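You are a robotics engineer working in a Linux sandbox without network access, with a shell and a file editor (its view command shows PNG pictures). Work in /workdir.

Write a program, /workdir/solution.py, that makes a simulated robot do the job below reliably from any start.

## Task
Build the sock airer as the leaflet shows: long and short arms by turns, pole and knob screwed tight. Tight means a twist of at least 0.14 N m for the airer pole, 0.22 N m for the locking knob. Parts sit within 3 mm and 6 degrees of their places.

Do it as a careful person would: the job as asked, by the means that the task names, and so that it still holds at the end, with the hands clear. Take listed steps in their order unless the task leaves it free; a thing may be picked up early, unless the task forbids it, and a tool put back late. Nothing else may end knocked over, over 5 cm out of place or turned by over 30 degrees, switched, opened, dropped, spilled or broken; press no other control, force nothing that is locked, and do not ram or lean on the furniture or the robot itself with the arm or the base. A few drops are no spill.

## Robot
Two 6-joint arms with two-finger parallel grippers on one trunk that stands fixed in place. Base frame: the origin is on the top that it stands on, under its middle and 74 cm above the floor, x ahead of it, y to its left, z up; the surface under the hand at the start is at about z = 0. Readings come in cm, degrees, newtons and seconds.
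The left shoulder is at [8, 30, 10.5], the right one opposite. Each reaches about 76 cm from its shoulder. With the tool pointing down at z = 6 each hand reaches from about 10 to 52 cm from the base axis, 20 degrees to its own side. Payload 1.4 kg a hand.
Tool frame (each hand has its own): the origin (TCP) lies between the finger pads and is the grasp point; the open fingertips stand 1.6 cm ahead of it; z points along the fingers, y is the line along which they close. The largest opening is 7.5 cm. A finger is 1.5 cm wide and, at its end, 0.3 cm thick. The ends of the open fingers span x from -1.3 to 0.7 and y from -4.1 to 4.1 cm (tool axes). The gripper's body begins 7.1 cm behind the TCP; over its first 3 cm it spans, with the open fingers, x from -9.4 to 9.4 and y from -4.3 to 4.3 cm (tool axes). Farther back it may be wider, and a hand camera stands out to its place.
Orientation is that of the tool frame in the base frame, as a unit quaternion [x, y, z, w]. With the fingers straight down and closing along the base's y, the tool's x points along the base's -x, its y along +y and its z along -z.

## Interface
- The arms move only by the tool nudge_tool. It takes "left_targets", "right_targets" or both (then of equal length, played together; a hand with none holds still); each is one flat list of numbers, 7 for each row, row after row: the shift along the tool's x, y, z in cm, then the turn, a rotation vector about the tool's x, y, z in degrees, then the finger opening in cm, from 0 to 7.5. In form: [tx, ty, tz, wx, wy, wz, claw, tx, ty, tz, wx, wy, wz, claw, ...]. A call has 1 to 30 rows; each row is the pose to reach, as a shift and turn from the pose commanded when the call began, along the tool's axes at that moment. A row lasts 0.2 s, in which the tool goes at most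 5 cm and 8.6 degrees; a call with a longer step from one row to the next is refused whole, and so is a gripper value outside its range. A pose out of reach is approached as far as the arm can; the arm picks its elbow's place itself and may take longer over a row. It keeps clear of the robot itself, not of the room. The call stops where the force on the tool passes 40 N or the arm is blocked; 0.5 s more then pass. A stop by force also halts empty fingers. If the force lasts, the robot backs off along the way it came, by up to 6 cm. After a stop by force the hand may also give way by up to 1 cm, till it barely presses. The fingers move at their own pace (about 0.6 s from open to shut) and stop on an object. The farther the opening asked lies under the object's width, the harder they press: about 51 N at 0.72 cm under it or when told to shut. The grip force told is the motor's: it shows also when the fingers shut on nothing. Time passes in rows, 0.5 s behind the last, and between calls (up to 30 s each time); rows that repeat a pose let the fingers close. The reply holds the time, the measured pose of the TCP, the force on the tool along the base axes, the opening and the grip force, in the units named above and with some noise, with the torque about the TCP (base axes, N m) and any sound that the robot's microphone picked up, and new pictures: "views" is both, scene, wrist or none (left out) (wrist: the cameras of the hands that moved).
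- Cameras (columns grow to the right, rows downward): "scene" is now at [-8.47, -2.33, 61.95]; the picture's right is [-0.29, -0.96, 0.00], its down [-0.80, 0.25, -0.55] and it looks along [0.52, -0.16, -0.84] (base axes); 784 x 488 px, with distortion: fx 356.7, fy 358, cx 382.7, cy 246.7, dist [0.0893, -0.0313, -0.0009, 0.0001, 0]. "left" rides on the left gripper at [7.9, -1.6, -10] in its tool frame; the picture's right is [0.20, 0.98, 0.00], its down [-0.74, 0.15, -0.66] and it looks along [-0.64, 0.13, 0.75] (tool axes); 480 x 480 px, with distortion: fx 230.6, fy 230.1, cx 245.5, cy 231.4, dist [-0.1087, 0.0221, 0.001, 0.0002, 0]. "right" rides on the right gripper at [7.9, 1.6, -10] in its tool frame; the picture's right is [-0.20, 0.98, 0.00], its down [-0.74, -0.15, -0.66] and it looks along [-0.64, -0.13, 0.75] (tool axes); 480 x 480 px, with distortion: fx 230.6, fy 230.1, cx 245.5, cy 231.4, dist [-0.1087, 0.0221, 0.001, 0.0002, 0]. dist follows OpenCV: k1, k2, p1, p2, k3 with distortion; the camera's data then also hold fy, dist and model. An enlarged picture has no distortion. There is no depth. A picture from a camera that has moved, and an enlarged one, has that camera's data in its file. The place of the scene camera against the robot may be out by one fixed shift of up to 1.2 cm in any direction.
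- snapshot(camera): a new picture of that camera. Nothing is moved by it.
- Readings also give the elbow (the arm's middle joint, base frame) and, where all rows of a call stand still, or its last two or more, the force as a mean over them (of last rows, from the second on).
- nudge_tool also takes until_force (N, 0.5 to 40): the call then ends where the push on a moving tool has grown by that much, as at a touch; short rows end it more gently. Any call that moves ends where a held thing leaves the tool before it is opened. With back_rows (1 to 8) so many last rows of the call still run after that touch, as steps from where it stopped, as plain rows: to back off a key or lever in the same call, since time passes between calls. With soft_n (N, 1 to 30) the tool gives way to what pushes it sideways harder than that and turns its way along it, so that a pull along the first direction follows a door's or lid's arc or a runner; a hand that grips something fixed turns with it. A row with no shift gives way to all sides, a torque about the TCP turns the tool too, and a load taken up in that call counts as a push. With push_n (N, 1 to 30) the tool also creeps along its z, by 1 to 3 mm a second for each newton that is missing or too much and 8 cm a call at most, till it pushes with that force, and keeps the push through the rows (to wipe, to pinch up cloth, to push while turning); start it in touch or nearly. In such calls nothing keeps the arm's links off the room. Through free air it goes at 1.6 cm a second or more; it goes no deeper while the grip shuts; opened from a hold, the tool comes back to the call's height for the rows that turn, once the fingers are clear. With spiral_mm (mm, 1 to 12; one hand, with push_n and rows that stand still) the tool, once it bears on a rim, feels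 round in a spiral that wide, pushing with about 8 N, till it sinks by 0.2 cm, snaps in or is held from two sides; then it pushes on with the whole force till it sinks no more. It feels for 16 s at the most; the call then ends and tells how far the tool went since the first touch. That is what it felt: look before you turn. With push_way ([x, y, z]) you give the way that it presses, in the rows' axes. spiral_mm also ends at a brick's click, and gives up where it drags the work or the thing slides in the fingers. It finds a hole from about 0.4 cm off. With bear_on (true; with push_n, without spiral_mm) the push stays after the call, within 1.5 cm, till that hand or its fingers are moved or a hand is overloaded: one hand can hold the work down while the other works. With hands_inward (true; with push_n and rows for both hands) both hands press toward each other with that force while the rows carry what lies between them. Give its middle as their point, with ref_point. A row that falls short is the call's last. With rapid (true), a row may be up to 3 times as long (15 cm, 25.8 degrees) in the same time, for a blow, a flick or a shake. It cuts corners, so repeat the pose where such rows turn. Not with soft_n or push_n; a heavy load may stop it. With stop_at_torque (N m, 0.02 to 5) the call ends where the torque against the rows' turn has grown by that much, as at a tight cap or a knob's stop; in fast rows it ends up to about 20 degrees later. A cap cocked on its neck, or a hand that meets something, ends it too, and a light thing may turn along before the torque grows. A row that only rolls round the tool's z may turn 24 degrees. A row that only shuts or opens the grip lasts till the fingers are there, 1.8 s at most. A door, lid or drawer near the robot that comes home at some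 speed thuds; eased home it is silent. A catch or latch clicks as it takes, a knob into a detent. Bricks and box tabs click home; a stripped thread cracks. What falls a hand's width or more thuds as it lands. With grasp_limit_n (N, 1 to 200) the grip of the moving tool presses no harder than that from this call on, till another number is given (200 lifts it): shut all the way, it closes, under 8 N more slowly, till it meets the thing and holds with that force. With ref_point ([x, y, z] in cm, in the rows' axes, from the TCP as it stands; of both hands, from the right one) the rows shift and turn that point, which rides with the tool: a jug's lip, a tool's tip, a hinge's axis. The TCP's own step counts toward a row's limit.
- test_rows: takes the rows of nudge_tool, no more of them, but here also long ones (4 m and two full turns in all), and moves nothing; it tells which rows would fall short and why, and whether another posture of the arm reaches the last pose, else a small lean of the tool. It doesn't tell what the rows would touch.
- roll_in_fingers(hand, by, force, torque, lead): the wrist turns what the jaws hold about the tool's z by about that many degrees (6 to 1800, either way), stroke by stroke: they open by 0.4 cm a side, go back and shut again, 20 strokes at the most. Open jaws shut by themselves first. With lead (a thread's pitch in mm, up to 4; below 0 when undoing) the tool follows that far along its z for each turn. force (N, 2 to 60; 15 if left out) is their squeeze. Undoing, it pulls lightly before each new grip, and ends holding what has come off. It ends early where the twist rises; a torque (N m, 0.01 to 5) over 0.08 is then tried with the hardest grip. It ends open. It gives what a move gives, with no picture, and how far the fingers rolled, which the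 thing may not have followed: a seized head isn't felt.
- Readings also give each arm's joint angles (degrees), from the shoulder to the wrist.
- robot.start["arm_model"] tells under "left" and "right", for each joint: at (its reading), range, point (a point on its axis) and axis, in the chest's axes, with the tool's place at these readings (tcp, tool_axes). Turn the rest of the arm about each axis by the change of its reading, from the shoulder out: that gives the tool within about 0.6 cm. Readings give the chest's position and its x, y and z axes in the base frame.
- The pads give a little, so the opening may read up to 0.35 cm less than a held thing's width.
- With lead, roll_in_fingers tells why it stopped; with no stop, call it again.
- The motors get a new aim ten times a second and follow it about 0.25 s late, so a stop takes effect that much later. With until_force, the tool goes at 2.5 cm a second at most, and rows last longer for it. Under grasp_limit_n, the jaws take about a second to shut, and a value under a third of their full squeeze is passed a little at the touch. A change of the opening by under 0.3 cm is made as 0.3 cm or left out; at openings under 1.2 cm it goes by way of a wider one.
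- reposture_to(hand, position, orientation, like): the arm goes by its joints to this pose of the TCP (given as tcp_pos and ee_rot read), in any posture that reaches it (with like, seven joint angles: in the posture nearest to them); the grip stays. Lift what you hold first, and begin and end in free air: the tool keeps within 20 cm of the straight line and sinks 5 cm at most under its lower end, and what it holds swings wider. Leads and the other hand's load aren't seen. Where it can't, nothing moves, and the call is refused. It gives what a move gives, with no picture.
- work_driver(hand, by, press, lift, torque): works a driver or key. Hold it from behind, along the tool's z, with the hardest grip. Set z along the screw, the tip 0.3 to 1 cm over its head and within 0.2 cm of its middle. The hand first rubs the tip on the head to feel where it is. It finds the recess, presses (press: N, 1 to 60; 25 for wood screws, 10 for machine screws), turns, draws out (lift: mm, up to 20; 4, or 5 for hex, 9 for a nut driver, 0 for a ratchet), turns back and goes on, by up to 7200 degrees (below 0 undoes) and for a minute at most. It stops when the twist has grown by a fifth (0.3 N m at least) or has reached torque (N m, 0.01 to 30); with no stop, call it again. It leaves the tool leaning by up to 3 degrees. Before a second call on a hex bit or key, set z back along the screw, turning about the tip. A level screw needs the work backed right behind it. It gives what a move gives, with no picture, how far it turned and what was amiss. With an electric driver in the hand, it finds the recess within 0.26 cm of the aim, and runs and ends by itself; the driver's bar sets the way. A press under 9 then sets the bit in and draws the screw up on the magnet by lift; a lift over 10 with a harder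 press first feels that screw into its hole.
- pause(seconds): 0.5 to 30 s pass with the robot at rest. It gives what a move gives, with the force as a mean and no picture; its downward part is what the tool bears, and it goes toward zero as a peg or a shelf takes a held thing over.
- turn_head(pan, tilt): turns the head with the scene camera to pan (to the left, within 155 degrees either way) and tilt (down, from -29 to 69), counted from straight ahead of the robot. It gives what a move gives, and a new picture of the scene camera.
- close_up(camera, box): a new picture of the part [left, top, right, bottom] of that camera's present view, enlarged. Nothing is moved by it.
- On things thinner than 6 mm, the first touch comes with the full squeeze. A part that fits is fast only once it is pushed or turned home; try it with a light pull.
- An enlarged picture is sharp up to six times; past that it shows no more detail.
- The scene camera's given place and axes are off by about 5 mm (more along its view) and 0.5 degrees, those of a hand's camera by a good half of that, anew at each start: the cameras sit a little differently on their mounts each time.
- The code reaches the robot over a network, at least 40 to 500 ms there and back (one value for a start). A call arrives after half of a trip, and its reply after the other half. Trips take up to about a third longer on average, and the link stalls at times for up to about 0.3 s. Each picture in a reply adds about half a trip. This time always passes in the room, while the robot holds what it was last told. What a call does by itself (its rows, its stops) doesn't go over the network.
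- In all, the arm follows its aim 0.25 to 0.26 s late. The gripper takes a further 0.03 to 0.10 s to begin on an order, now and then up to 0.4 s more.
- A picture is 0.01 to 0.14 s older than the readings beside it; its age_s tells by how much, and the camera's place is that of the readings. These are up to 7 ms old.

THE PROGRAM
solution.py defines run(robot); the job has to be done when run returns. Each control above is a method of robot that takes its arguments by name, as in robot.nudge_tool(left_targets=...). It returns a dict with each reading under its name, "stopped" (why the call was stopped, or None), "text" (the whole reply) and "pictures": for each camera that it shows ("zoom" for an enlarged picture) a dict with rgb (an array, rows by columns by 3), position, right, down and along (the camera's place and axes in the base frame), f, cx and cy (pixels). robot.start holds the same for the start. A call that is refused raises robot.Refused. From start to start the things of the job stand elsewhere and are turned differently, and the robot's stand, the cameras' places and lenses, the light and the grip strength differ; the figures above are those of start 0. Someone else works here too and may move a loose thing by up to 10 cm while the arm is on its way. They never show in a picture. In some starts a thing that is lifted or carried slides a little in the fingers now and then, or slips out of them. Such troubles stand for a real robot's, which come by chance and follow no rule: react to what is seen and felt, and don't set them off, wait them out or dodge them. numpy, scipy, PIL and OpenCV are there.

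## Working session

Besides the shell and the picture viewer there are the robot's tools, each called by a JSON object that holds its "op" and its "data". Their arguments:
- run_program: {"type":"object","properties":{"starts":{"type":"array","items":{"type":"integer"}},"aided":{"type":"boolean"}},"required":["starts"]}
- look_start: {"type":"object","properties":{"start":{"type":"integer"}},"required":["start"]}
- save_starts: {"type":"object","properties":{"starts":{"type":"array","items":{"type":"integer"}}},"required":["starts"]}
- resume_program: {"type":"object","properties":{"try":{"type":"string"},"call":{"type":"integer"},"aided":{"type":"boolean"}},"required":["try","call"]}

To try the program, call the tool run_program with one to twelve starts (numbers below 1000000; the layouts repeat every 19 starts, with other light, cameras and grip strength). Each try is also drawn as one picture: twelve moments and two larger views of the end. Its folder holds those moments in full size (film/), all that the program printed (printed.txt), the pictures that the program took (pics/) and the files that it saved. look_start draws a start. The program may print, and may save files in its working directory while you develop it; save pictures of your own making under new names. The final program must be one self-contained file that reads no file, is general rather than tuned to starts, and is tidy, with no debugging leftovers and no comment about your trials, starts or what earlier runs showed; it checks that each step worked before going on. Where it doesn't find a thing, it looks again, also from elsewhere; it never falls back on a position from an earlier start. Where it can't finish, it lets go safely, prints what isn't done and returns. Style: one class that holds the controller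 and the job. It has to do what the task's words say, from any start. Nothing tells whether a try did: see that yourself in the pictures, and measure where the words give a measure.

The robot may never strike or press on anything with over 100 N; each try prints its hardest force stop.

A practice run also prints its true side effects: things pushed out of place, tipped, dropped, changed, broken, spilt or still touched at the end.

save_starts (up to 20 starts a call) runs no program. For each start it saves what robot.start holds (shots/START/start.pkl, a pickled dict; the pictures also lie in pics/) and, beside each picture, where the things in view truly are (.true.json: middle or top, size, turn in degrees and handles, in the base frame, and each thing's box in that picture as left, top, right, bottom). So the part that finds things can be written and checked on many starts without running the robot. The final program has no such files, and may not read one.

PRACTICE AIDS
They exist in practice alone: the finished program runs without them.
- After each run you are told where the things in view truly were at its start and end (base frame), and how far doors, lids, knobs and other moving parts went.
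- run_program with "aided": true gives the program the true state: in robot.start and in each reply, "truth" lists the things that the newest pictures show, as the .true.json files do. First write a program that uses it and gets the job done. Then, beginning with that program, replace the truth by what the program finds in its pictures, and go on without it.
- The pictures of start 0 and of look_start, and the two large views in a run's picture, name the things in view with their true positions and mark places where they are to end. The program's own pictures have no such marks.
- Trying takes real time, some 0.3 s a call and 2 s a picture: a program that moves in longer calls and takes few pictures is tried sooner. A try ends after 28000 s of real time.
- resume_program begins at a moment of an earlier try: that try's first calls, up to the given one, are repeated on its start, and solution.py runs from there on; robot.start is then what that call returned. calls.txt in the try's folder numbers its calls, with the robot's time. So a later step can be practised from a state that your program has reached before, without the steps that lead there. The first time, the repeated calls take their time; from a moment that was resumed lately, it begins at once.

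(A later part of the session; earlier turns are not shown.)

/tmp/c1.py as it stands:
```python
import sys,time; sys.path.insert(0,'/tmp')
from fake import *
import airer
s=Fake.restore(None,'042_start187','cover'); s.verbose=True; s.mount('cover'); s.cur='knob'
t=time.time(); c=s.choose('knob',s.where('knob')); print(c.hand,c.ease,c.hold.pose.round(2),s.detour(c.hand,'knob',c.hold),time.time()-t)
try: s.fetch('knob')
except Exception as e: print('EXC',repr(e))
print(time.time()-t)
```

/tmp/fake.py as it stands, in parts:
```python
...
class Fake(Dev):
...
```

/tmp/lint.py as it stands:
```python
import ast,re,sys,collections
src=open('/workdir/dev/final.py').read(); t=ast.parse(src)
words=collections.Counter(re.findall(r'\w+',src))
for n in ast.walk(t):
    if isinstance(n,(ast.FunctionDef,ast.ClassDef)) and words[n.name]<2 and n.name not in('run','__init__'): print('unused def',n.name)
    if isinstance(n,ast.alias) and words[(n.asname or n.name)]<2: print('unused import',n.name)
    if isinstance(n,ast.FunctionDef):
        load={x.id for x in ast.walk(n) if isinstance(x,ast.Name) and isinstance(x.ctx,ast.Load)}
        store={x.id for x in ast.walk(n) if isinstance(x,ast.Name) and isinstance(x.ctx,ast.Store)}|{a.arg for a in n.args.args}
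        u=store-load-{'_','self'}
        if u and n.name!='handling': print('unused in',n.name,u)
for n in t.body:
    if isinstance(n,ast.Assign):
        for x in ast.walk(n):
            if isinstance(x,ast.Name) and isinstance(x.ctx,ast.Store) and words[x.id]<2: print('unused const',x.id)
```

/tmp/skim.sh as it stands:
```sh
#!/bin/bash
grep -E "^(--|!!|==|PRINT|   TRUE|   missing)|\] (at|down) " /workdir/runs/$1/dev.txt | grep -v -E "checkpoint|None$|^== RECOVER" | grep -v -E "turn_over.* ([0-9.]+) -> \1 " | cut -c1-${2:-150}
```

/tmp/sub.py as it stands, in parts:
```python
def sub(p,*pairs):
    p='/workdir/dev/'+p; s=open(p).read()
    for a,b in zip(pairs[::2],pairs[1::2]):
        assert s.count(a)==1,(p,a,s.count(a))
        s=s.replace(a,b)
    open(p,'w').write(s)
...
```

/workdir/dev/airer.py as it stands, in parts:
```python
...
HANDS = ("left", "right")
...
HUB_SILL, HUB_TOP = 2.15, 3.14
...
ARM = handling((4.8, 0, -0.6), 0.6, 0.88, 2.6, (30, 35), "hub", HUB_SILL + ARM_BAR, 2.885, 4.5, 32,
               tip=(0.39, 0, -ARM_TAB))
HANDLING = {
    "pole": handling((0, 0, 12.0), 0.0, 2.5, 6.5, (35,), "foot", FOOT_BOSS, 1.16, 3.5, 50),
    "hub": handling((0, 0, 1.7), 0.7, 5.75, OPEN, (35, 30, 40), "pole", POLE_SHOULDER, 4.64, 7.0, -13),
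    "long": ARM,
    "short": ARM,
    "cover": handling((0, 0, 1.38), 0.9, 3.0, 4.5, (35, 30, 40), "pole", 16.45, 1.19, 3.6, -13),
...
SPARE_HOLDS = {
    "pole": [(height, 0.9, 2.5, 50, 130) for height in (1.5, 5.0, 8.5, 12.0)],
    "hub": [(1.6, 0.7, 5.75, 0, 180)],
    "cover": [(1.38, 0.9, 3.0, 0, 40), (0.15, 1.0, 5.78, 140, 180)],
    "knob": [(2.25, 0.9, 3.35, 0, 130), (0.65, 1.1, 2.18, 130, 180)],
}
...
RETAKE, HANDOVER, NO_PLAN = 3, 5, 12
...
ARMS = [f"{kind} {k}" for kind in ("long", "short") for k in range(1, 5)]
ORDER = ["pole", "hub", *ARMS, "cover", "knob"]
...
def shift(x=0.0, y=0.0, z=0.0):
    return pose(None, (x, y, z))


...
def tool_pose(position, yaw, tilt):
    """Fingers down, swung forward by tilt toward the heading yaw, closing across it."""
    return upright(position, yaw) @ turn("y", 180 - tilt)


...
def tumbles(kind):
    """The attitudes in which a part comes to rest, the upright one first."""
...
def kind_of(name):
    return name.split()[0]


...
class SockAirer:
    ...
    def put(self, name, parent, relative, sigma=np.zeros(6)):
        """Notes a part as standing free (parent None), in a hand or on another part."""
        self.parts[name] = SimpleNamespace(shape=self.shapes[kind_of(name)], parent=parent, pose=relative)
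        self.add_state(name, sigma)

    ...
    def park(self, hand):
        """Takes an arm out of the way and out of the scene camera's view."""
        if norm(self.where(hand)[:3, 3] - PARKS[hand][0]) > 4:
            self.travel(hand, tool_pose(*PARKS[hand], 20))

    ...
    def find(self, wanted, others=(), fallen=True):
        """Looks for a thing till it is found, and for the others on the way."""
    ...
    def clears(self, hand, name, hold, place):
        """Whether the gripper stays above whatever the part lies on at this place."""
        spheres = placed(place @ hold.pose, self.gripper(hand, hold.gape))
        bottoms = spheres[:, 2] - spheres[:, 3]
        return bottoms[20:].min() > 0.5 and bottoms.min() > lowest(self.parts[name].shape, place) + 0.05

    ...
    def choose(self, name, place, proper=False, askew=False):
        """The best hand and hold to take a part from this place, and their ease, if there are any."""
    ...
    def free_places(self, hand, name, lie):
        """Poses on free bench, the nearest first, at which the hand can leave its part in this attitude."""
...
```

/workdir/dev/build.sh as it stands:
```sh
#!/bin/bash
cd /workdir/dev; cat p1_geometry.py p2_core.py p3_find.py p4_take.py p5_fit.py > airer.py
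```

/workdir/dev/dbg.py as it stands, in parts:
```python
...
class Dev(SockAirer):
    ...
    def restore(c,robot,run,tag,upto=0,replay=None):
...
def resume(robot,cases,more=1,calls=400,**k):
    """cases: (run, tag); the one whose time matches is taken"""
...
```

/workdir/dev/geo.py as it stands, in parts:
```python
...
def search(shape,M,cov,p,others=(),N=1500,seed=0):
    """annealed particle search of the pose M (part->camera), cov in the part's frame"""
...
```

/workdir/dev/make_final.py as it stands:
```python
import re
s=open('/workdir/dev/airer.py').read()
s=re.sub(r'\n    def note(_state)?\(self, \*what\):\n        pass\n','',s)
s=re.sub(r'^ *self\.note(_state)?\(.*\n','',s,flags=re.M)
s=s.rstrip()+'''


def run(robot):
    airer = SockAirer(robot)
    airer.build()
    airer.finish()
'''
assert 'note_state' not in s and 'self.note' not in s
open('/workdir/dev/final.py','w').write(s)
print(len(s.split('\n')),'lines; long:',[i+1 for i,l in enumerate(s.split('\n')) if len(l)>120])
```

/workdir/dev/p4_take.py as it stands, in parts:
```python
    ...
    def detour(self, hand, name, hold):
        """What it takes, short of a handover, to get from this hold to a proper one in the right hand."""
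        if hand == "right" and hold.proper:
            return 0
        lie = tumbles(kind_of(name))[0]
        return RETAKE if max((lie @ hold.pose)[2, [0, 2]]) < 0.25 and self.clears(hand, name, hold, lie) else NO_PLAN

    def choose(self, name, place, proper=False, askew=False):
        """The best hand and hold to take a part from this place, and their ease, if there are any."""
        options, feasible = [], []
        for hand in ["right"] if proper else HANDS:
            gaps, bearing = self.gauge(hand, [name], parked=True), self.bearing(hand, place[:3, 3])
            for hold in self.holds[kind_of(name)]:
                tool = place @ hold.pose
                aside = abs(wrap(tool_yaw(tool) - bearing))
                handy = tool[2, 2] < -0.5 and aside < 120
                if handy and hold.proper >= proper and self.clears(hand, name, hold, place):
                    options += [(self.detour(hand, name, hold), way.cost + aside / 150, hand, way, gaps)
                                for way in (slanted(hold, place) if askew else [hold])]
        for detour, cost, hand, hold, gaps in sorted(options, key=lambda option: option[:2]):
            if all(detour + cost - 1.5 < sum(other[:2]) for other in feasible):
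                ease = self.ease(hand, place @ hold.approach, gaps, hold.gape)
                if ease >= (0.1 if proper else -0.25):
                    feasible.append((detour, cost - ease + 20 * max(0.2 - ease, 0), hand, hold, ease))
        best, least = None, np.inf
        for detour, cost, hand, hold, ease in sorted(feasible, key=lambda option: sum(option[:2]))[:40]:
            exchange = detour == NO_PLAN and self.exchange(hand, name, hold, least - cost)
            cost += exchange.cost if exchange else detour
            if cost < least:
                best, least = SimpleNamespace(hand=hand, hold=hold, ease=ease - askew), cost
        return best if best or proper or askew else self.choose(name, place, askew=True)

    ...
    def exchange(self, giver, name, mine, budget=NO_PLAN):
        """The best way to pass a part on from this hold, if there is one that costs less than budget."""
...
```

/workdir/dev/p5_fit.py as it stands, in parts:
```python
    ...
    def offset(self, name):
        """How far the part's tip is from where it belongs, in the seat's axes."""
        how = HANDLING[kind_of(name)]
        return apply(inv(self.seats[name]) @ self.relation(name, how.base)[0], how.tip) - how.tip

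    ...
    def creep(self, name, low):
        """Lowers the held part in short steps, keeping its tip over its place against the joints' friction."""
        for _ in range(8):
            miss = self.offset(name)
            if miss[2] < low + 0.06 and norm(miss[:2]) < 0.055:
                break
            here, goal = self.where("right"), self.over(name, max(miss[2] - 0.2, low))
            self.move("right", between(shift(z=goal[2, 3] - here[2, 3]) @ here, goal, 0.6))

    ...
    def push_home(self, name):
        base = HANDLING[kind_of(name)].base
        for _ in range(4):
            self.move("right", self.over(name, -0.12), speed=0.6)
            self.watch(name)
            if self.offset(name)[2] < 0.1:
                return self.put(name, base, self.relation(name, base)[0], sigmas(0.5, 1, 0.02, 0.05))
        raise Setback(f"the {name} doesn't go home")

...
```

View /tmp/m.png

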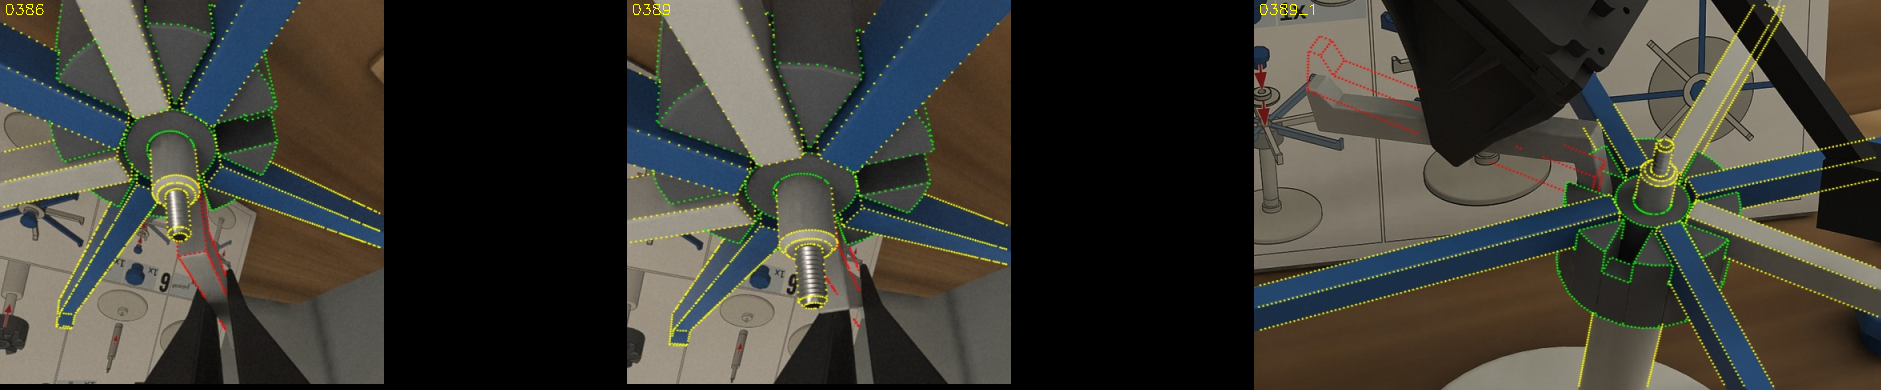

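```bash
cd /workdir; cat > /tmp/c2.py <<'E'
import re,glob,numpy as np
rows=[]
for f in sorted(glob.glob('/workdir/runs/0[34][0-9]_start*/dev.txt')+glob.glob('/workdir/runs/02[7-9]_start*/dev.txt')):
    L=[l for l in open(f) if re.search(r'\] (crept|watch) (long|short)',l)]
    for i,l in enumerate(L[:-2]):
        if 'crept' in l:
            g=lambda l:[float(x) for x in re.search(r'off \[([^\]]*)\]',l).group(1).split()]+[float(x) for x in re.search(r'\] \[([^\]]*)\] sd',l).group(1).split()]
            try: rows.append((f.split('/')[3],g(l),g(L[i+1]),g(L[i+2])))
            except Exception: pass
a=np.array([r[1:] for r in rows]); print(len(a)); np.set_printoptions(precision=2,suppress=True,linewidth=160)
for k in range(3): print(np.percentile(a[:,k],[1,5,50,95,99],axis=0).T[:3].tolist())
for r in rows:
    if r[2][0]>0.13 or r[3][2]>0.15: print(r[0],r[1][:3],r[2][:3],r[3])
E
python /tmp/c2.py | cut -c1-260; sed -n '/^def hub_shape/,/^def make_shapes/p' dev/p1_geometry.py
```

```text
265
[[-0.0972, -0.047999999999999994, 0.0, 0.05, 0.07360000000000014], [-0.0536, -0.04, 0.0, 0.05, 0.07360000000000014], [2.8564, 2.88, 2.97, 3.04, 3.0636]]
[[-0.06, -0.05, -0.01, 0.08, 0.13360000000000014], [-0.04, -0.04, -0.02, 0.04, 0.05], [2.17, 2.212, 2.34, 2.46, 2.5336]]
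[[-0.06, -0.04, 0.01, 0.04, 0.05], [-0.08, -0.05, -0.02, 0.03, 0.03], [-0.0236, 0.0, 0.03, 0.05, 0.32]]
027_start162 [0.01, 0.01, 3.01] [-0.04, -0.02, 2.16] [-0.06, -0.02, 0.17, -0.2, 1.7, 0.8]
034_start155 [-0.02, -0.03, 3.02] [0.02, -0.08, 2.32] [0.06, -0.03, 0.27, -0.1, -2.0, -0.1]
035_start171 [-0.01, 0.03, 3.03] [0.14, 0.02, 2.32] [0.01, -0.04, 0.03, -0.4, -0.4, 0.0]
035_start172 [-0.04, -0.03, 2.98] [-0.04, 0.01, 2.2] [-0.1, -0.06, 1.03, -1.0, 2.2, -0.4]
035_start175 [0.08, 0.05, 3.0] [0.03, -0.09, 2.9] [-0.08, -0.24, 3.11, -0.2, 1.5, -6.5]
042_start176 [0.03, -0.03, 3.0] [0.03, -0.03, 2.34] [-0.06, 0.0, 0.32, 0.0, 2.2, -0.1]
042_start182 [0.02, -0.04, 3.04] [0.15, 0.03, 2.4] [0.03, -0.0, 0.03, 0.1, -0.5, 1.7]
042_start183 [0.03, 0.0, 2.99] [0.2, -0.01, 2.18] [0.86, -0.09, 0.32, -0.5, -3.2, 1.2]
def hub_shape():
    half, radius, pocket = 0.497, 2.888, 2.083
    rim = np.sqrt(radius ** 2 - half ** 2)
    tooth = np.array([[half / np.tan(np.pi / 8), half], [rim, half], radius * circle(16)[1],
                      turn("z", 45)[:2, :2] @ [rim, -half]])
    sill = np.array([[pocket, -half], [rim, -half], [rim, half], [pocket, half]])
    pieces = [part_of(lathe((1.219, HUB_SILL), (1.219, HUB_TOP)), low=HUB_SILL), bore(0.629, HUB_TOP)]
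    pieces.append(underside(1.219 * circle(64)))
    outline = []
    for k in range(8):
        spin = turn("z", 45 * k)[:2, :2].T
        outline += list(tooth[1:] @ spin)
        pieces.append(part_of(loft(tooth @ spin, [(1, HUB_SILL), (1, HUB_TOP)]), low=HUB_SILL))
        pieces.append((part_of(loft(sill @ spin, [(1, 2), (1, HUB_SILL)]), low=HUB_SILL - 0.01)[0], None))
        pieces += [underside(tooth @ spin), underside(sill @ spin)]
    pieces.append(part_of(loft(outline, [(1, 0), (1, HUB_SILL)]), high=HUB_SILL))
    return make_shape(pieces, "dark", fillet=0.016, period=45)


def arm_shape(length, colour):
    tab = [(0, 0), (0, 0.15 - ARM_TAB), (0.15, -ARM_TAB), (0.637, -ARM_TAB), (0.787, 0.15 - ARM_TAB)]
    lip = [(length, 0.68), (length - 0.475, 0.68), (length - 0.99, 0)]
    bar = [(0, 0), (0, -ARM_BAR), (length, -ARM_BAR), (length, 0)]
    edges = prism(tab + [(0.787, -ARM_BAR), bar[2]] + lip, ARM_WIDTH)[0]
    solids = [(edges[:0], prism(outline, ARM_WIDTH)[1]) for outline in (tab + [(0.787, 0)], bar, [bar[3]] + lip)]
    return make_shape([(edges, None), *solids], colour, fillet=0.036, period=360)


def make_shapes():
```

```bash
cd /workdir; cat > /tmp/c3.py <<'E'
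import sys,time; sys.path.insert(0,'/tmp')
from fake import *
import airer
for run,tag in (('042_start187','cover'),('042_start180','hub')):
  for name in ('knob','hub','cover'):
    for hand in HANDS:
        s=Fake.restore(None,run,tag); s.park('left'); s.park('right')
        if s.parts[name].parent: continue
        out=[]
        for tilt in (-20,-30,-40,-50,-60):
            h,d=SPARE_HOLDS[name][0][:2]; pose=tool_pose((0,0,h),0,tilt)@shift(z=-d)
            hold=min(s.holds[name],key=lambda x:norm(x.pose-pose))
            if norm(hold.pose-pose)>0.01: continue
            s.arms[hand].hold=hold; s.put(name,hand,inv(hold.pose)); lie=tumbles(name)[0]; t=time.time()
            cl=s.clears(hand,name,hold,lie); n=0; ok=None
            for k,p in enumerate(islice(s.free_places(hand,name,lie),400)):
                if s.choose(name,p,proper=True): ok=(k,p[:2,3].round().tolist()); break
            out.append(f'{tilt}: clears {cl} {ok} {time.time()-t:.0f}s')
        print(run,name,hand,*out,sep=' | ')
E
timeout 560 python /tmp/c3.py 2>&1 | tail -20
```

```text
042_start187 | knob | left | -20: clears True (0, [16.0, 9.0]) 0s | -30: clears True (0, [16.0, 9.0]) 0s | -40: clears True (0, [16.0, 9.0]) 0s | -50: clears False None 2s | -60: clears False None 2s
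042_start187 | knob | right | -20: clears True (0, [16.0, -66.0]) 0s | -30: clears True (0, [16.0, -66.0]) 0s | -40: clears True (0, [16.0, -66.0]) 0s | -50: clears False None 2s | -60: clears False None 2s
042_start187 | cover | left | -20: clears True (0, [16.0, 9.0]) 0s | -30: clears True (0, [16.0, 9.0]) 0s | -40: clears True None 4s
042_start187 | cover | right | -20: clears True (0, [16.0, -66.0]) 0s | -30: clears True (0, [16.0, -66.0]) 0s | -40: clears True None 3s
042_start180 | knob | left | -20: clears True (0, [16.0, 6.0]) 0s | -30: clears True (0, [16.0, 6.0]) 0s | -40: clears True (0, [44.0, -8.0]) 0s | -50: clears False None 2s | -60: clears False None 2s
042_start180 | knob | right | -20: clears True (0, [16.0, -66.0]) 0s | -30: clears True (0, [16.0, -66.0]) 0s | -40: clears True (0, [16.0, -66.0]) 0s | -50: clears False None 2s | -60: clears False None 2s
042_start180 | hub | left | -20: clears True (0, [16.0, 12.0]) 0s | -30: clears True (0, [16.0, 12.0]) 0s | -40: clears True None 4s | -50: clears False None 2s | -60: clears False None 2s
042_start180 | hub | right | -20: clears True (0, [16.0, -66.0]) 0s | -30: clears True (0, [16.0, -66.0]) 0s | -40: clears True None 2s | -50: clears False None 2s | -60: clears False None 2s
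042_start180 | cover | left | -20: clears True (0, [16.0, 6.0]) 0s | -30: clears True (0, [16.0, 6.0]) 0s | -40: clears True None 3s
042_start180 | cover | right | -20: clears True (0, [16.0, -66.0]) 0s | -30: clears True (0, [16.0, -66.0]) 0s | -40: clears True None 3s
```

```bash
cd /workdir/dev; cat > /tmp/e1.py <<'E'
import sys; sys.path.insert(0,'/tmp')
from sub import *
sub('p4_take.py',
"""        return RETAKE if max((lie @ hold.pose)[2, [0, 2]]) < 0.25 and self.clears(hand, name, hold, lie) else NO_PLAN
""","""        camera_dip, _, finger_rise = (lie @ hold.pose)[2, :3]
        return RETAKE if camera_dip < 0.55 and finger_rise < 0.25 and self.clears(hand, name, hold, lie) else NO_PLAN
""",
"""            cost += exchange.cost if exchange else detour
            if cost < least:
                best, least = SimpleNamespace(hand=hand, hold=hold, ease=ease - askew), cost
""","""            detour = exchange.cost if exchange else detour
            if cost + detour < least:
                awkward = askew or detour == NO_PLAN
                best, least = SimpleNamespace(hand=hand, hold=hold, ease=ease - 1.5 * awkward), cost + detour
""",
"""        for _ in range(8):
            if name not in self.parts:
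                self.find(name, ORDER)
            hand""","""        for _ in range(9):
            if name not in self.parts:
                self.find(name, ORDER)
            hand""")
sub('p5_fit.py',
"""        base = HANDLING[kind_of(name)].base
        for _ in range(4):
""",'''        """Lowers the part onto its seat. An arm's tab has yet to pass the pocket's low outer wall."""
        base = HANDLING[kind_of(name)].base
        if name in ARMS and self.offset(name)[0] > 0.08:
            self.creep(name, ARM.rim - HUB_TOP + HUB_SILL + 0.1)
        for _ in range(4):
''')
E
python /tmp/e1.py; ./build.sh; timeout 300 python /tmp/c1.py 2>&1 | tail -8; cat /tmp/a5.py; cat /tmp/fake19.py; cat /tmp/b1.py
```

```text
cover: 2.7s rows 87/34 room 10 top 26 | right 0.9928476425601989 [[ 0.75  0.5   0.43 -0.39]
 [ 0.43 -0.87  0.25 -0.23]
 [ 0.5   0.   -0.87  3.03]
 [ 0.    0.    0.    1.  ]] 3 0.5359883308410645
-- pick knob right from None mid [ 39.9 -40.1   1.6] lean 0 low 0.1 x [ 0.96  0.29 -0.  ] hold [-0.4 -0.2  3. ] tilt 30  
-- stand right knob True
-- pick knob right from None mid [ 38.5 -43.5   1.6] lean 0 low 0.0 x [0.92 0.38 0.  ] hold [-0.5 -0.3  2.9] tilt 40 proper 
4.530680418014526
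import sys; sys.path.insert(0,'/tmp')
from fall import *
import traceback
orig=Fake.route
def route(s,hand,end,opening):
    try: return orig(s,hand,end,opening)
    except Setback:
        g=s.gauge(hand); a=g(s.arms[hand].angles,opening); b=g(end,opening)
        print('ROUTE',[f.name for f in traceback.extract_stack()[-5:-1]],s.arms[hand].angles.round(),end.round(),'tcp',s.where(hand)[:3,3].round(),s.forward(hand,end)[0][:3,3].round(),'n',a.shape[1])
        for x in (a,b): print('   ',[(int(i),round(x[0,i],1)) for i in np.argsort(x[0])[:6]], x[1].min().round(1))
        raise
Fake.route=route
np.set_printoptions(legacy='1.25')
for a in sys.argv[1:]:
    name=a.replace('_',' '); trial(name,'020_start0',name,16)
import sys; sys.path.insert(0,'/tmp')
from fake import *
import airer,json,glob; airer.print=lambda *a:None
def world(k):
    runs={0:"020_start0",**{(n%19):f"021_start{n}" for n in range(100,112)},**{(n%19):f"023_start{n}" for n in (112,113,114,115,116,117,118,119,123,126,127,130)}}
    if k in runs:
        s=Fake.restore(None,runs[k],'pole')
        if all(n in s.parts for n in ORDER): return s
    s=Fake.restore(None,runs.get(k,'020_start0'),'pole')
    T=json.load(open(glob.glob(f'/workdir/shots/{k}/pics/*scene.true.json')[0]))['things']; cnt={'long':0,'short':0}
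    for t in T:
        nm=t['name']; c=t['centre']
        if 'arm' in nm:
            kind=nm.split()[0]; cnt[kind]+=1; s.put(f'{kind} {cnt[kind]}',None,shift(c[0]-ARM_LENGTH[kind]/2,c[1],RACK_TOP))
        elif 'leaf' not in nm:
            kind='cover' if 'cover' in nm else nm.split()[-1]
            s.put(kind,None,upright((c[0],c[1],t['foot_top_z'][0]),t['yaw']*(kind=='hub')) if t["tilt"]<5 else shift(c[0],c[1],0)@laid(s.shapes[kind],turn("y",t["tilt"])))
    for kind in ARM_LENGTH:
        middle=np.mean([s.where(n) for n in ARMS if kind in n],0); s.put('rack '+kind,None,upright((*middle[:2,3],0)))
    s.put('board',None,upright((*s.where('pole')[:2,3],0))@shift(y=7.5))
    return s
def go(s):
    while len(s.done)<len(ORDER):
        n=s.next_part(); seq=[]; pick=Fake.pick.__get__(s); s.pick=lambda h,nm,ho:(seq.append(h[0].upper() if s.parts[nm].parent else h[0]),pick(h,nm,ho))
        mr=Fake.make_room.__get__(s); s.make_room=lambda nm,e:(seq.append(f'({e:.1f})' if e<0.45 else ''),mr(nm,e))[1]
        t=time.time(); s.cur=n; s.minroom=99; s.rows=s.top=s.ncarry=0
        try: SockAirer.mount(s,n)
        except Setback as e: print('FAIL',n,e,seq); return
        print(f'{n[0]+n[-1]}:{"".join(seq)} {s.ncarry}r {time.time()-t:.0f}s',end=' | ',flush=True)
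    s.finish(); print()
if __name__=='__main__':
    for k in map(int,sys.argv[1:]):
        print(k,end=' ')
        go(world(k))
import sys; sys.path.insert(0,'/tmp')
from a6 import *
import glob
for run in [r.split('/')[-1] for n in (16,111,130,168) for r in glob.glob(f'/workdir/runs/0[23]*_start{n}')]:
    try: s=Fake.restore(None,run,'knob')
    except Exception as e: print(run,'no'); continue
    print(run,'rack',s.where('rack short')[:3,3].round(2),round(heading(s.where('rack short')),1),'knob',s.where('knob')[:3,3].round(2),'foot',s.where('foot')[:3,3].round(2))
    for d in (0,22,45,67):
        b=s.belief(); s.parts['hub'].pose=s.parts['hub'].pose@turn('z',-d)
        P=s.where('knob'); c=s.choose('knob',P)
        if c: h,hold=c.hand,c.hold; print('   ',d,h,hold.proper,round(180-lean(hold.pose)),round(tool_yaw(P@hold.pose)),why(s,h,P@hold.approach,s.gauge(h,['knob'],parked=True),hold.gape))
        s.believe(b)
```

```bash
cd /workdir; nproc; (for g in "0 1 2 3 4" "5 6 7 8 9" "10 11 12 13 14" "15 16 17 18"; do OMP_NUM_THREADS=1 timeout 560 python /tmp/fake19.py $g > "/tmp/f19_${g%% *}.txt" 2>&1 & done; wait); cat /tmp/f19_0.txt /tmp/f19_5.txt /tmp/f19_10.txt /tmp/f19_15.txt | sed -E 's/ [0-9]+r [0-9]+s//g' | cut -c1-200
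```

```text
2
0 pe:r | hb:lr | l4:r | l2:r | l3:r | l1:r | s1:r | s3:r | s4:r | s2:r | cr:lr | kb:r | 
1 pe:r | hb:lr | l4:r | l1:r | l3:r | l2:r | s1:r | s2:r | s4:r | s3:r | cr:r | kb:r | 
2 pe:r | hb:r | l4:r | l1:r | l3:r | l2:r | s1:r | s2:r | s3:r | s4:r | cr:lr | kb:r | 
3 pe:r | hb:lr | l4:r | l3:r | l1:r | l2:r | s1:r | s2:r | s4:r | s3:r | cr:r | kb:r | 
4 pe:r | hb:r | l4:r | l3:r | l2:r | l1:r | s1:r | s2:r | s4:r | s3:r | cr:lr | kb:r | 
5 pe:r | hb:r | l4:r | l3:r | l2:r | l1:r | s1:r | s2:r | s3:r | s4:r | cr:r | kb:r | 
6 pe:r | hb:lr | l4:r | l3:r | l1:r | l2:r | s1:r | s2:r | s4:r | s3:r | cr:r | kb:r | 
7 pe:r | hb:r | l3:r | l1:r | l4:r | l2:r | s1:r | s4:r | s2:r | s3:r | cr:r | kb:r | 
8 pe:r | hb:r | l3:r | l4:r | l2:r | l1:r | s1:r | s2:r | s4:r | s3:r | cr:r | kb:r | 
9 pe:r | hb:r | l4:r | l3:r | l2:r | l1:r | s2:r | s1:r | s3:r | s4:r | cr:r | kb:r | 
10 pe:r | hb:lr | l4:r | l2:r | l1:r | l3:r | s3:r | s1:r | s2:r | s4:r | cr:r | kb:r | 
11 pe:r | hb:lr | l3:r | l1:r | l4:r | l2:r | s1:r | s2:r | s3:r | s4:r | cr:r | kb:r | 
12 pe:r | hb:r | l4:r | l3:r | l2:r | l1:r | s1:r | s3:r | s2:r | s4:r | cr:(0.3)r | kb:r | 
13 pe:r | hb:r | l4:r | l3:r | l2:r | l1:r | s4:r | s3:r | s2:r | s1:r | cr:lr | kb:rr | 
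14 pe:r | hb:r | l4:r | l2:r | l3:r | l1:r | s1:r | s2:r | s3:r | s4:r | cr:lr | kb:r | 
15 pe:r | hb:r | l4:r | l1:r | l2:r | l3:r | s1:r | s4:r | s3:r | s2:r | cr:r | kb:r | 
16 pe:r | hb:r | l4:r | l3:r | l1:r | l2:r | s1:r | s4:r | s2:r | s3:r | cr:r | kb:rr | 
17 pe:r | hb:r | l4:r | l3:r | l1:r | l2:r | s1:r | s2:r | s3:r | s4:r | cr:r | kb:r | 
18 pe:r | hb:lr | l4:r | l3:r | l1:r | l2:r | s1:r | s2:r | s3:r | s4:r | cr:r | kb:rLr | 
```

```bash
cd /workdir; (for g in short_3 knob hub cover; do OMP_NUM_THREADS=1 timeout 570 python /tmp/a5.py $g > /tmp/a5_$g.txt 2>&1 & done; wait); for g in short_3 knob hub cover; do cut -c1-900 /tmp/a5_$g.txt | tail -8; done
```

```text
   fail short 3 rest 2 rel [-21. -15.] x [-0.1  1. ] z [-1.  -0.1]  neither hand can take the short 3
short 3 {'rr': 2, 'rLr': 11, 'lR': 1, 'FAIL': 1, 'r': 1} 15.7s each
knob {'rr': 4, 'rLr': 8, 'lr': 1, 'r': 3} 12.4s each
   fail hub rest 2 rel [-13.  18.] x [-0.  0.] z [-0.4  0.9] l put away
hub {'r': 6, 'FAIL': 1, 'lR': 6, 'rLr': 3} 10.5s each
cover {'lr': 2, 'lR': 10, 'r': 4} 9.0s each
```

```bash
cd /workdir; grep checkpoint runs/042_start187/dev.txt | tail -5; grep checkpoint runs/042_start183/dev.txt | grep -E "short"; cat > solution.py <<'E'
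import sys; sys.path.insert(0,'/workdir/dev')
from dbg import *
def run(robot): resume(robot,[('042_start187','cover'),('042_start183','short 2')],more=2,calls=400)
E
cat dev/sol_drops.py dev/sol_dev.py
```

```text
== checkpoint cover call 410 t=664.6
== checkpoint knob call 445 t=725.9
== checkpoint rec532 call 532 t=934.9
== checkpoint knob call 542 t=950.8
== checkpoint end call 702 t=1300.4
== checkpoint short 1 call 298 t=446.1
== checkpoint short 2 call 333 t=486.3
== checkpoint short 3 call 362 t=523.9
== checkpoint short 3 call 410 t=579.7
== checkpoint short 4 call 452 t=635.1
import sys; sys.path.insert(0,'/workdir/dev')
from dbg import *
def run(robot): whole(Dev(Rec(robot)), drops=3, hazard=1/500, early=0.35, bias={'long':2,'short':2})
import sys; sys.path.insert(0,'/workdir/dev')
from dbg import *
def run(robot): whole(Dev(Rec(robot)))
```

{"op": "resume_program", "data": {"try": "042_start187", "call": 410}}

```text
start 187: the program ran to its end; ended at 1102 s after 209 calls; force stops 0; side effects: none; picture: runs/043_start187/film.png
truly, at the start (base frame, cm): airer hub middle [42.6, 14.6, 1.6], turned 119.0 degrees; long airer arm middle [29.4, 7.6, 3.0], turned 0.0 degrees; long airer arm middle [29.4, 3.2, 3.0], turned 0.0 degrees; long airer arm middle [29.4, -1.2, 3.0], turned 0.0 degrees; long airer arm middle [29.4, -5.6, 3.0], turned 0.0 degrees; short airer arm middle [27.6, -50.4, 3.0], turned 0.0 degrees; short airer arm middle [27.6, -54.8, 3.0], turned 0.0 degrees; short airer arm middle [27.6, -59.2, 3.0], turned 0.0 degrees; short airer arm middle [27.6, -63.6, 3.0], turned 0.0 degrees; hub cover middle [42.6, -13.9, 0.7], turned 1.0 degrees; airer pole middle [47.5, -65.5, 10.4], turned -90.0 degrees; locking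 knob middle [38.8, -40.6, 1.6], turned 152.0 degrees; airer foot middle [33.0, -28.0, 2.3], turned -90.0 degrees; leaflet middle [63.3, -29.0, 13.3], turned -91.0 degrees
truly, at the end (base frame, cm): airer hub middle [32.9, -28.0, 18.0], turned -174.0 degrees; long airer arm middle [38.4, -21.6, 18.6], turned 49.0 degrees; long airer arm middle [39.3, -33.5, 18.6], turned -41.0 degrees; long airer arm middle [27.5, -34.3, 18.6], turned -131.0 degrees; long airer arm middle [26.6, -22.5, 18.6], turned 139.0 degrees; short airer arm middle [32.4, -21.4, 18.6], turned 94.0 degrees; short airer arm middle [26.3, -28.5, 18.6], turned -176.0 degrees; short airer arm middle [33.4, -34.6, 18.6], turned -86.0 degrees; short airer arm middle [39.6, -27.5, 18.6], turned 4.0 degrees; hub cover middle [33.0, -28.0, 20.4], turned 44.0 degrees; airer pole middle [33.0, -28.0, 12.8], turned -6.0 degrees; locking knob middle [33.0, -28.0, 22.6], turned 84.0 degrees
042_start187 cover 9.0
The knob took a twist of 0.45 N m.
The airer is built.
real 579 cpu 26
```

{"op": "resume_program", "data": {"try": "042_start183", "call": 333}}

```text
start 183: the program ran to its end; ended at 566 s after 64 calls; force stops 0; side effects: none; picture: runs/044_start183/film.png
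truly, at the start (base frame, cm): airer hub middle [45.9, 9.9, 1.6], turned 0.0 degrees; long airer arm middle [24.4, 12.6, 3.0], turned 0.0 degrees; long airer arm middle [24.4, 8.2, 3.0], turned 0.0 degrees; long airer arm middle [24.4, 3.8, 3.0], turned 0.0 degrees; long airer arm middle [24.4, -0.6, 3.0], turned 0.0 degrees; short airer arm middle [22.6, -45.4, 3.0], turned 0.0 degrees; short airer arm middle [22.6, -49.8, 3.0], turned 0.0 degrees; short airer arm middle [22.6, -54.2, 3.0], turned 0.0 degrees; short airer arm middle [22.6, -58.6, 3.0], turned 0.0 degrees; hub cover middle [32.1, 18.4, 0.7], turned 169.0 degrees; airer pole middle [42.5, -60.5, 10.4], turned -90.0 degrees; locking knob middle [33.6, -39.7, 1.6], turned -121.0 degrees; leaflet middle [53.6, -20.2, 13.3], turned -98.0 degrees; airer foot middle [28.0, -23.0, 2.3], turned -90.0 degrees
truly, at the end (base frame, cm): airer hub middle [28.0, -23.1, 18.0], turned 92.0 degrees; long airer arm middle [27.7, -14.7, 18.4], turned 92.0 degrees; long airer arm middle [36.4, -22.8, 18.4], turned 2.0 degrees; long airer arm middle [28.3, -31.5, 18.4], turned -88.0 degrees; long airer arm middle [19.6, -23.3, 18.4], turned -178.0 degrees; short airer arm middle [23.1, -18.5, 18.5], turned 137.0 degrees; short airer arm middle [23.5, -27.9, 18.5], turned -133.0 degrees; short airer arm middle [32.9, -27.6, 18.5], turned -43.0 degrees; short airer arm middle [22.6, -58.6, 3.0], turned 0.0 degrees; hub cover middle [32.1, 18.4, 0.7], turned 169.0 degrees; airer pole middle [28.0, -23.0, 12.8], turned -6.0 degrees; locking knob middle [33.6, -39.7, 1.6], turned -121.0 degrees; airer foot middle [28.0, -23.0, 2.3], turned -90.0 degrees; leaflet middle [53.6, -20.2, 13.3], turned -98.0 degrees
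042_start183 short 2 0.0999999999999659
enough ['hub', 'long 1', 'long 2', 'long 3', 'long 4', 'pole', 'short 1', 'short 2', 'short 3']
```

```bash
cd /workdir/dev; ./build.sh; python make_final.py; python /tmp/lint.py; cp final.py ../solution.py; cp final.py fallback_045.py; cp airer.py airer_045.py; wc -l final.py; tail -12 final.py; /tmp/skim.sh 043_start187 160 | tail -12
```

```text
1996 lines; long: []
1995 final.py
                self.retreat(hand)
                if self.held(hand):
                    self.put_away(hand)
                self.park(hand)
        missing = [name for name in ORDER if name not in self.done or not self.seated(name)]
        print("Not fitted: " + ", ".join(missing) + "." if missing else "The airer is built.")


def run(robot):
    airer = SockAirer(robot)
    airer.build()
    airer.finish()
-- pick cover right from None mid [ 43.8 -13.4   0.6] lean 0 low -0.1 x [1. 0. 0.] hold [-0.3  0.4  2.1] tilt 35 proper 
[418] at cover right dev [-0.05  0.02 -0.01] [ 0.  -0.2 -0.1] sd 0.07 F[-4.6, -3.3, 2.8] Tz 0.06 o4.51 g0.1 
PRINT The cover is fitted.
-- pick knob right from None mid [ 39.9 -40.1   1.6] lean 0 low 0.1 x [ 0.96  0.29 -0.  ] hold [-0.4 -0.2  3. ] tilt 30  
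[447] at knob right dev [ 0.05 -0.08  0.05] [-0.   0.1 -0. ] sd 0.06 F[-0.4, 0.3, 2.4] Tz 0.05 o5.06 g0.0 
[454] down knob at [ 38.31 -43.36   0.01] sd 0.26 F[-0.9, 0.4, 3.5] Tz -0.07 o3.3 g41.2 
-- stand right knob True
-- pick knob right from None mid [ 38.2 -43.4   1.6] lean 0 low 0.0 x [0.93 0.38 0.  ] hold [-0.5 -0.3  2.9] tilt 40 proper 
[464] at knob right dev [-0.    0.07  0.13] [-0.  -0.3 -0. ] sd 0.06 F[3.4, -3.5, 0.5] Tz 0.08 o5.98 g0.1 
PRINT The knob took a twist of 0.45 N m.
PRINT The knob is fitted.
PRINT The airer is built.
```

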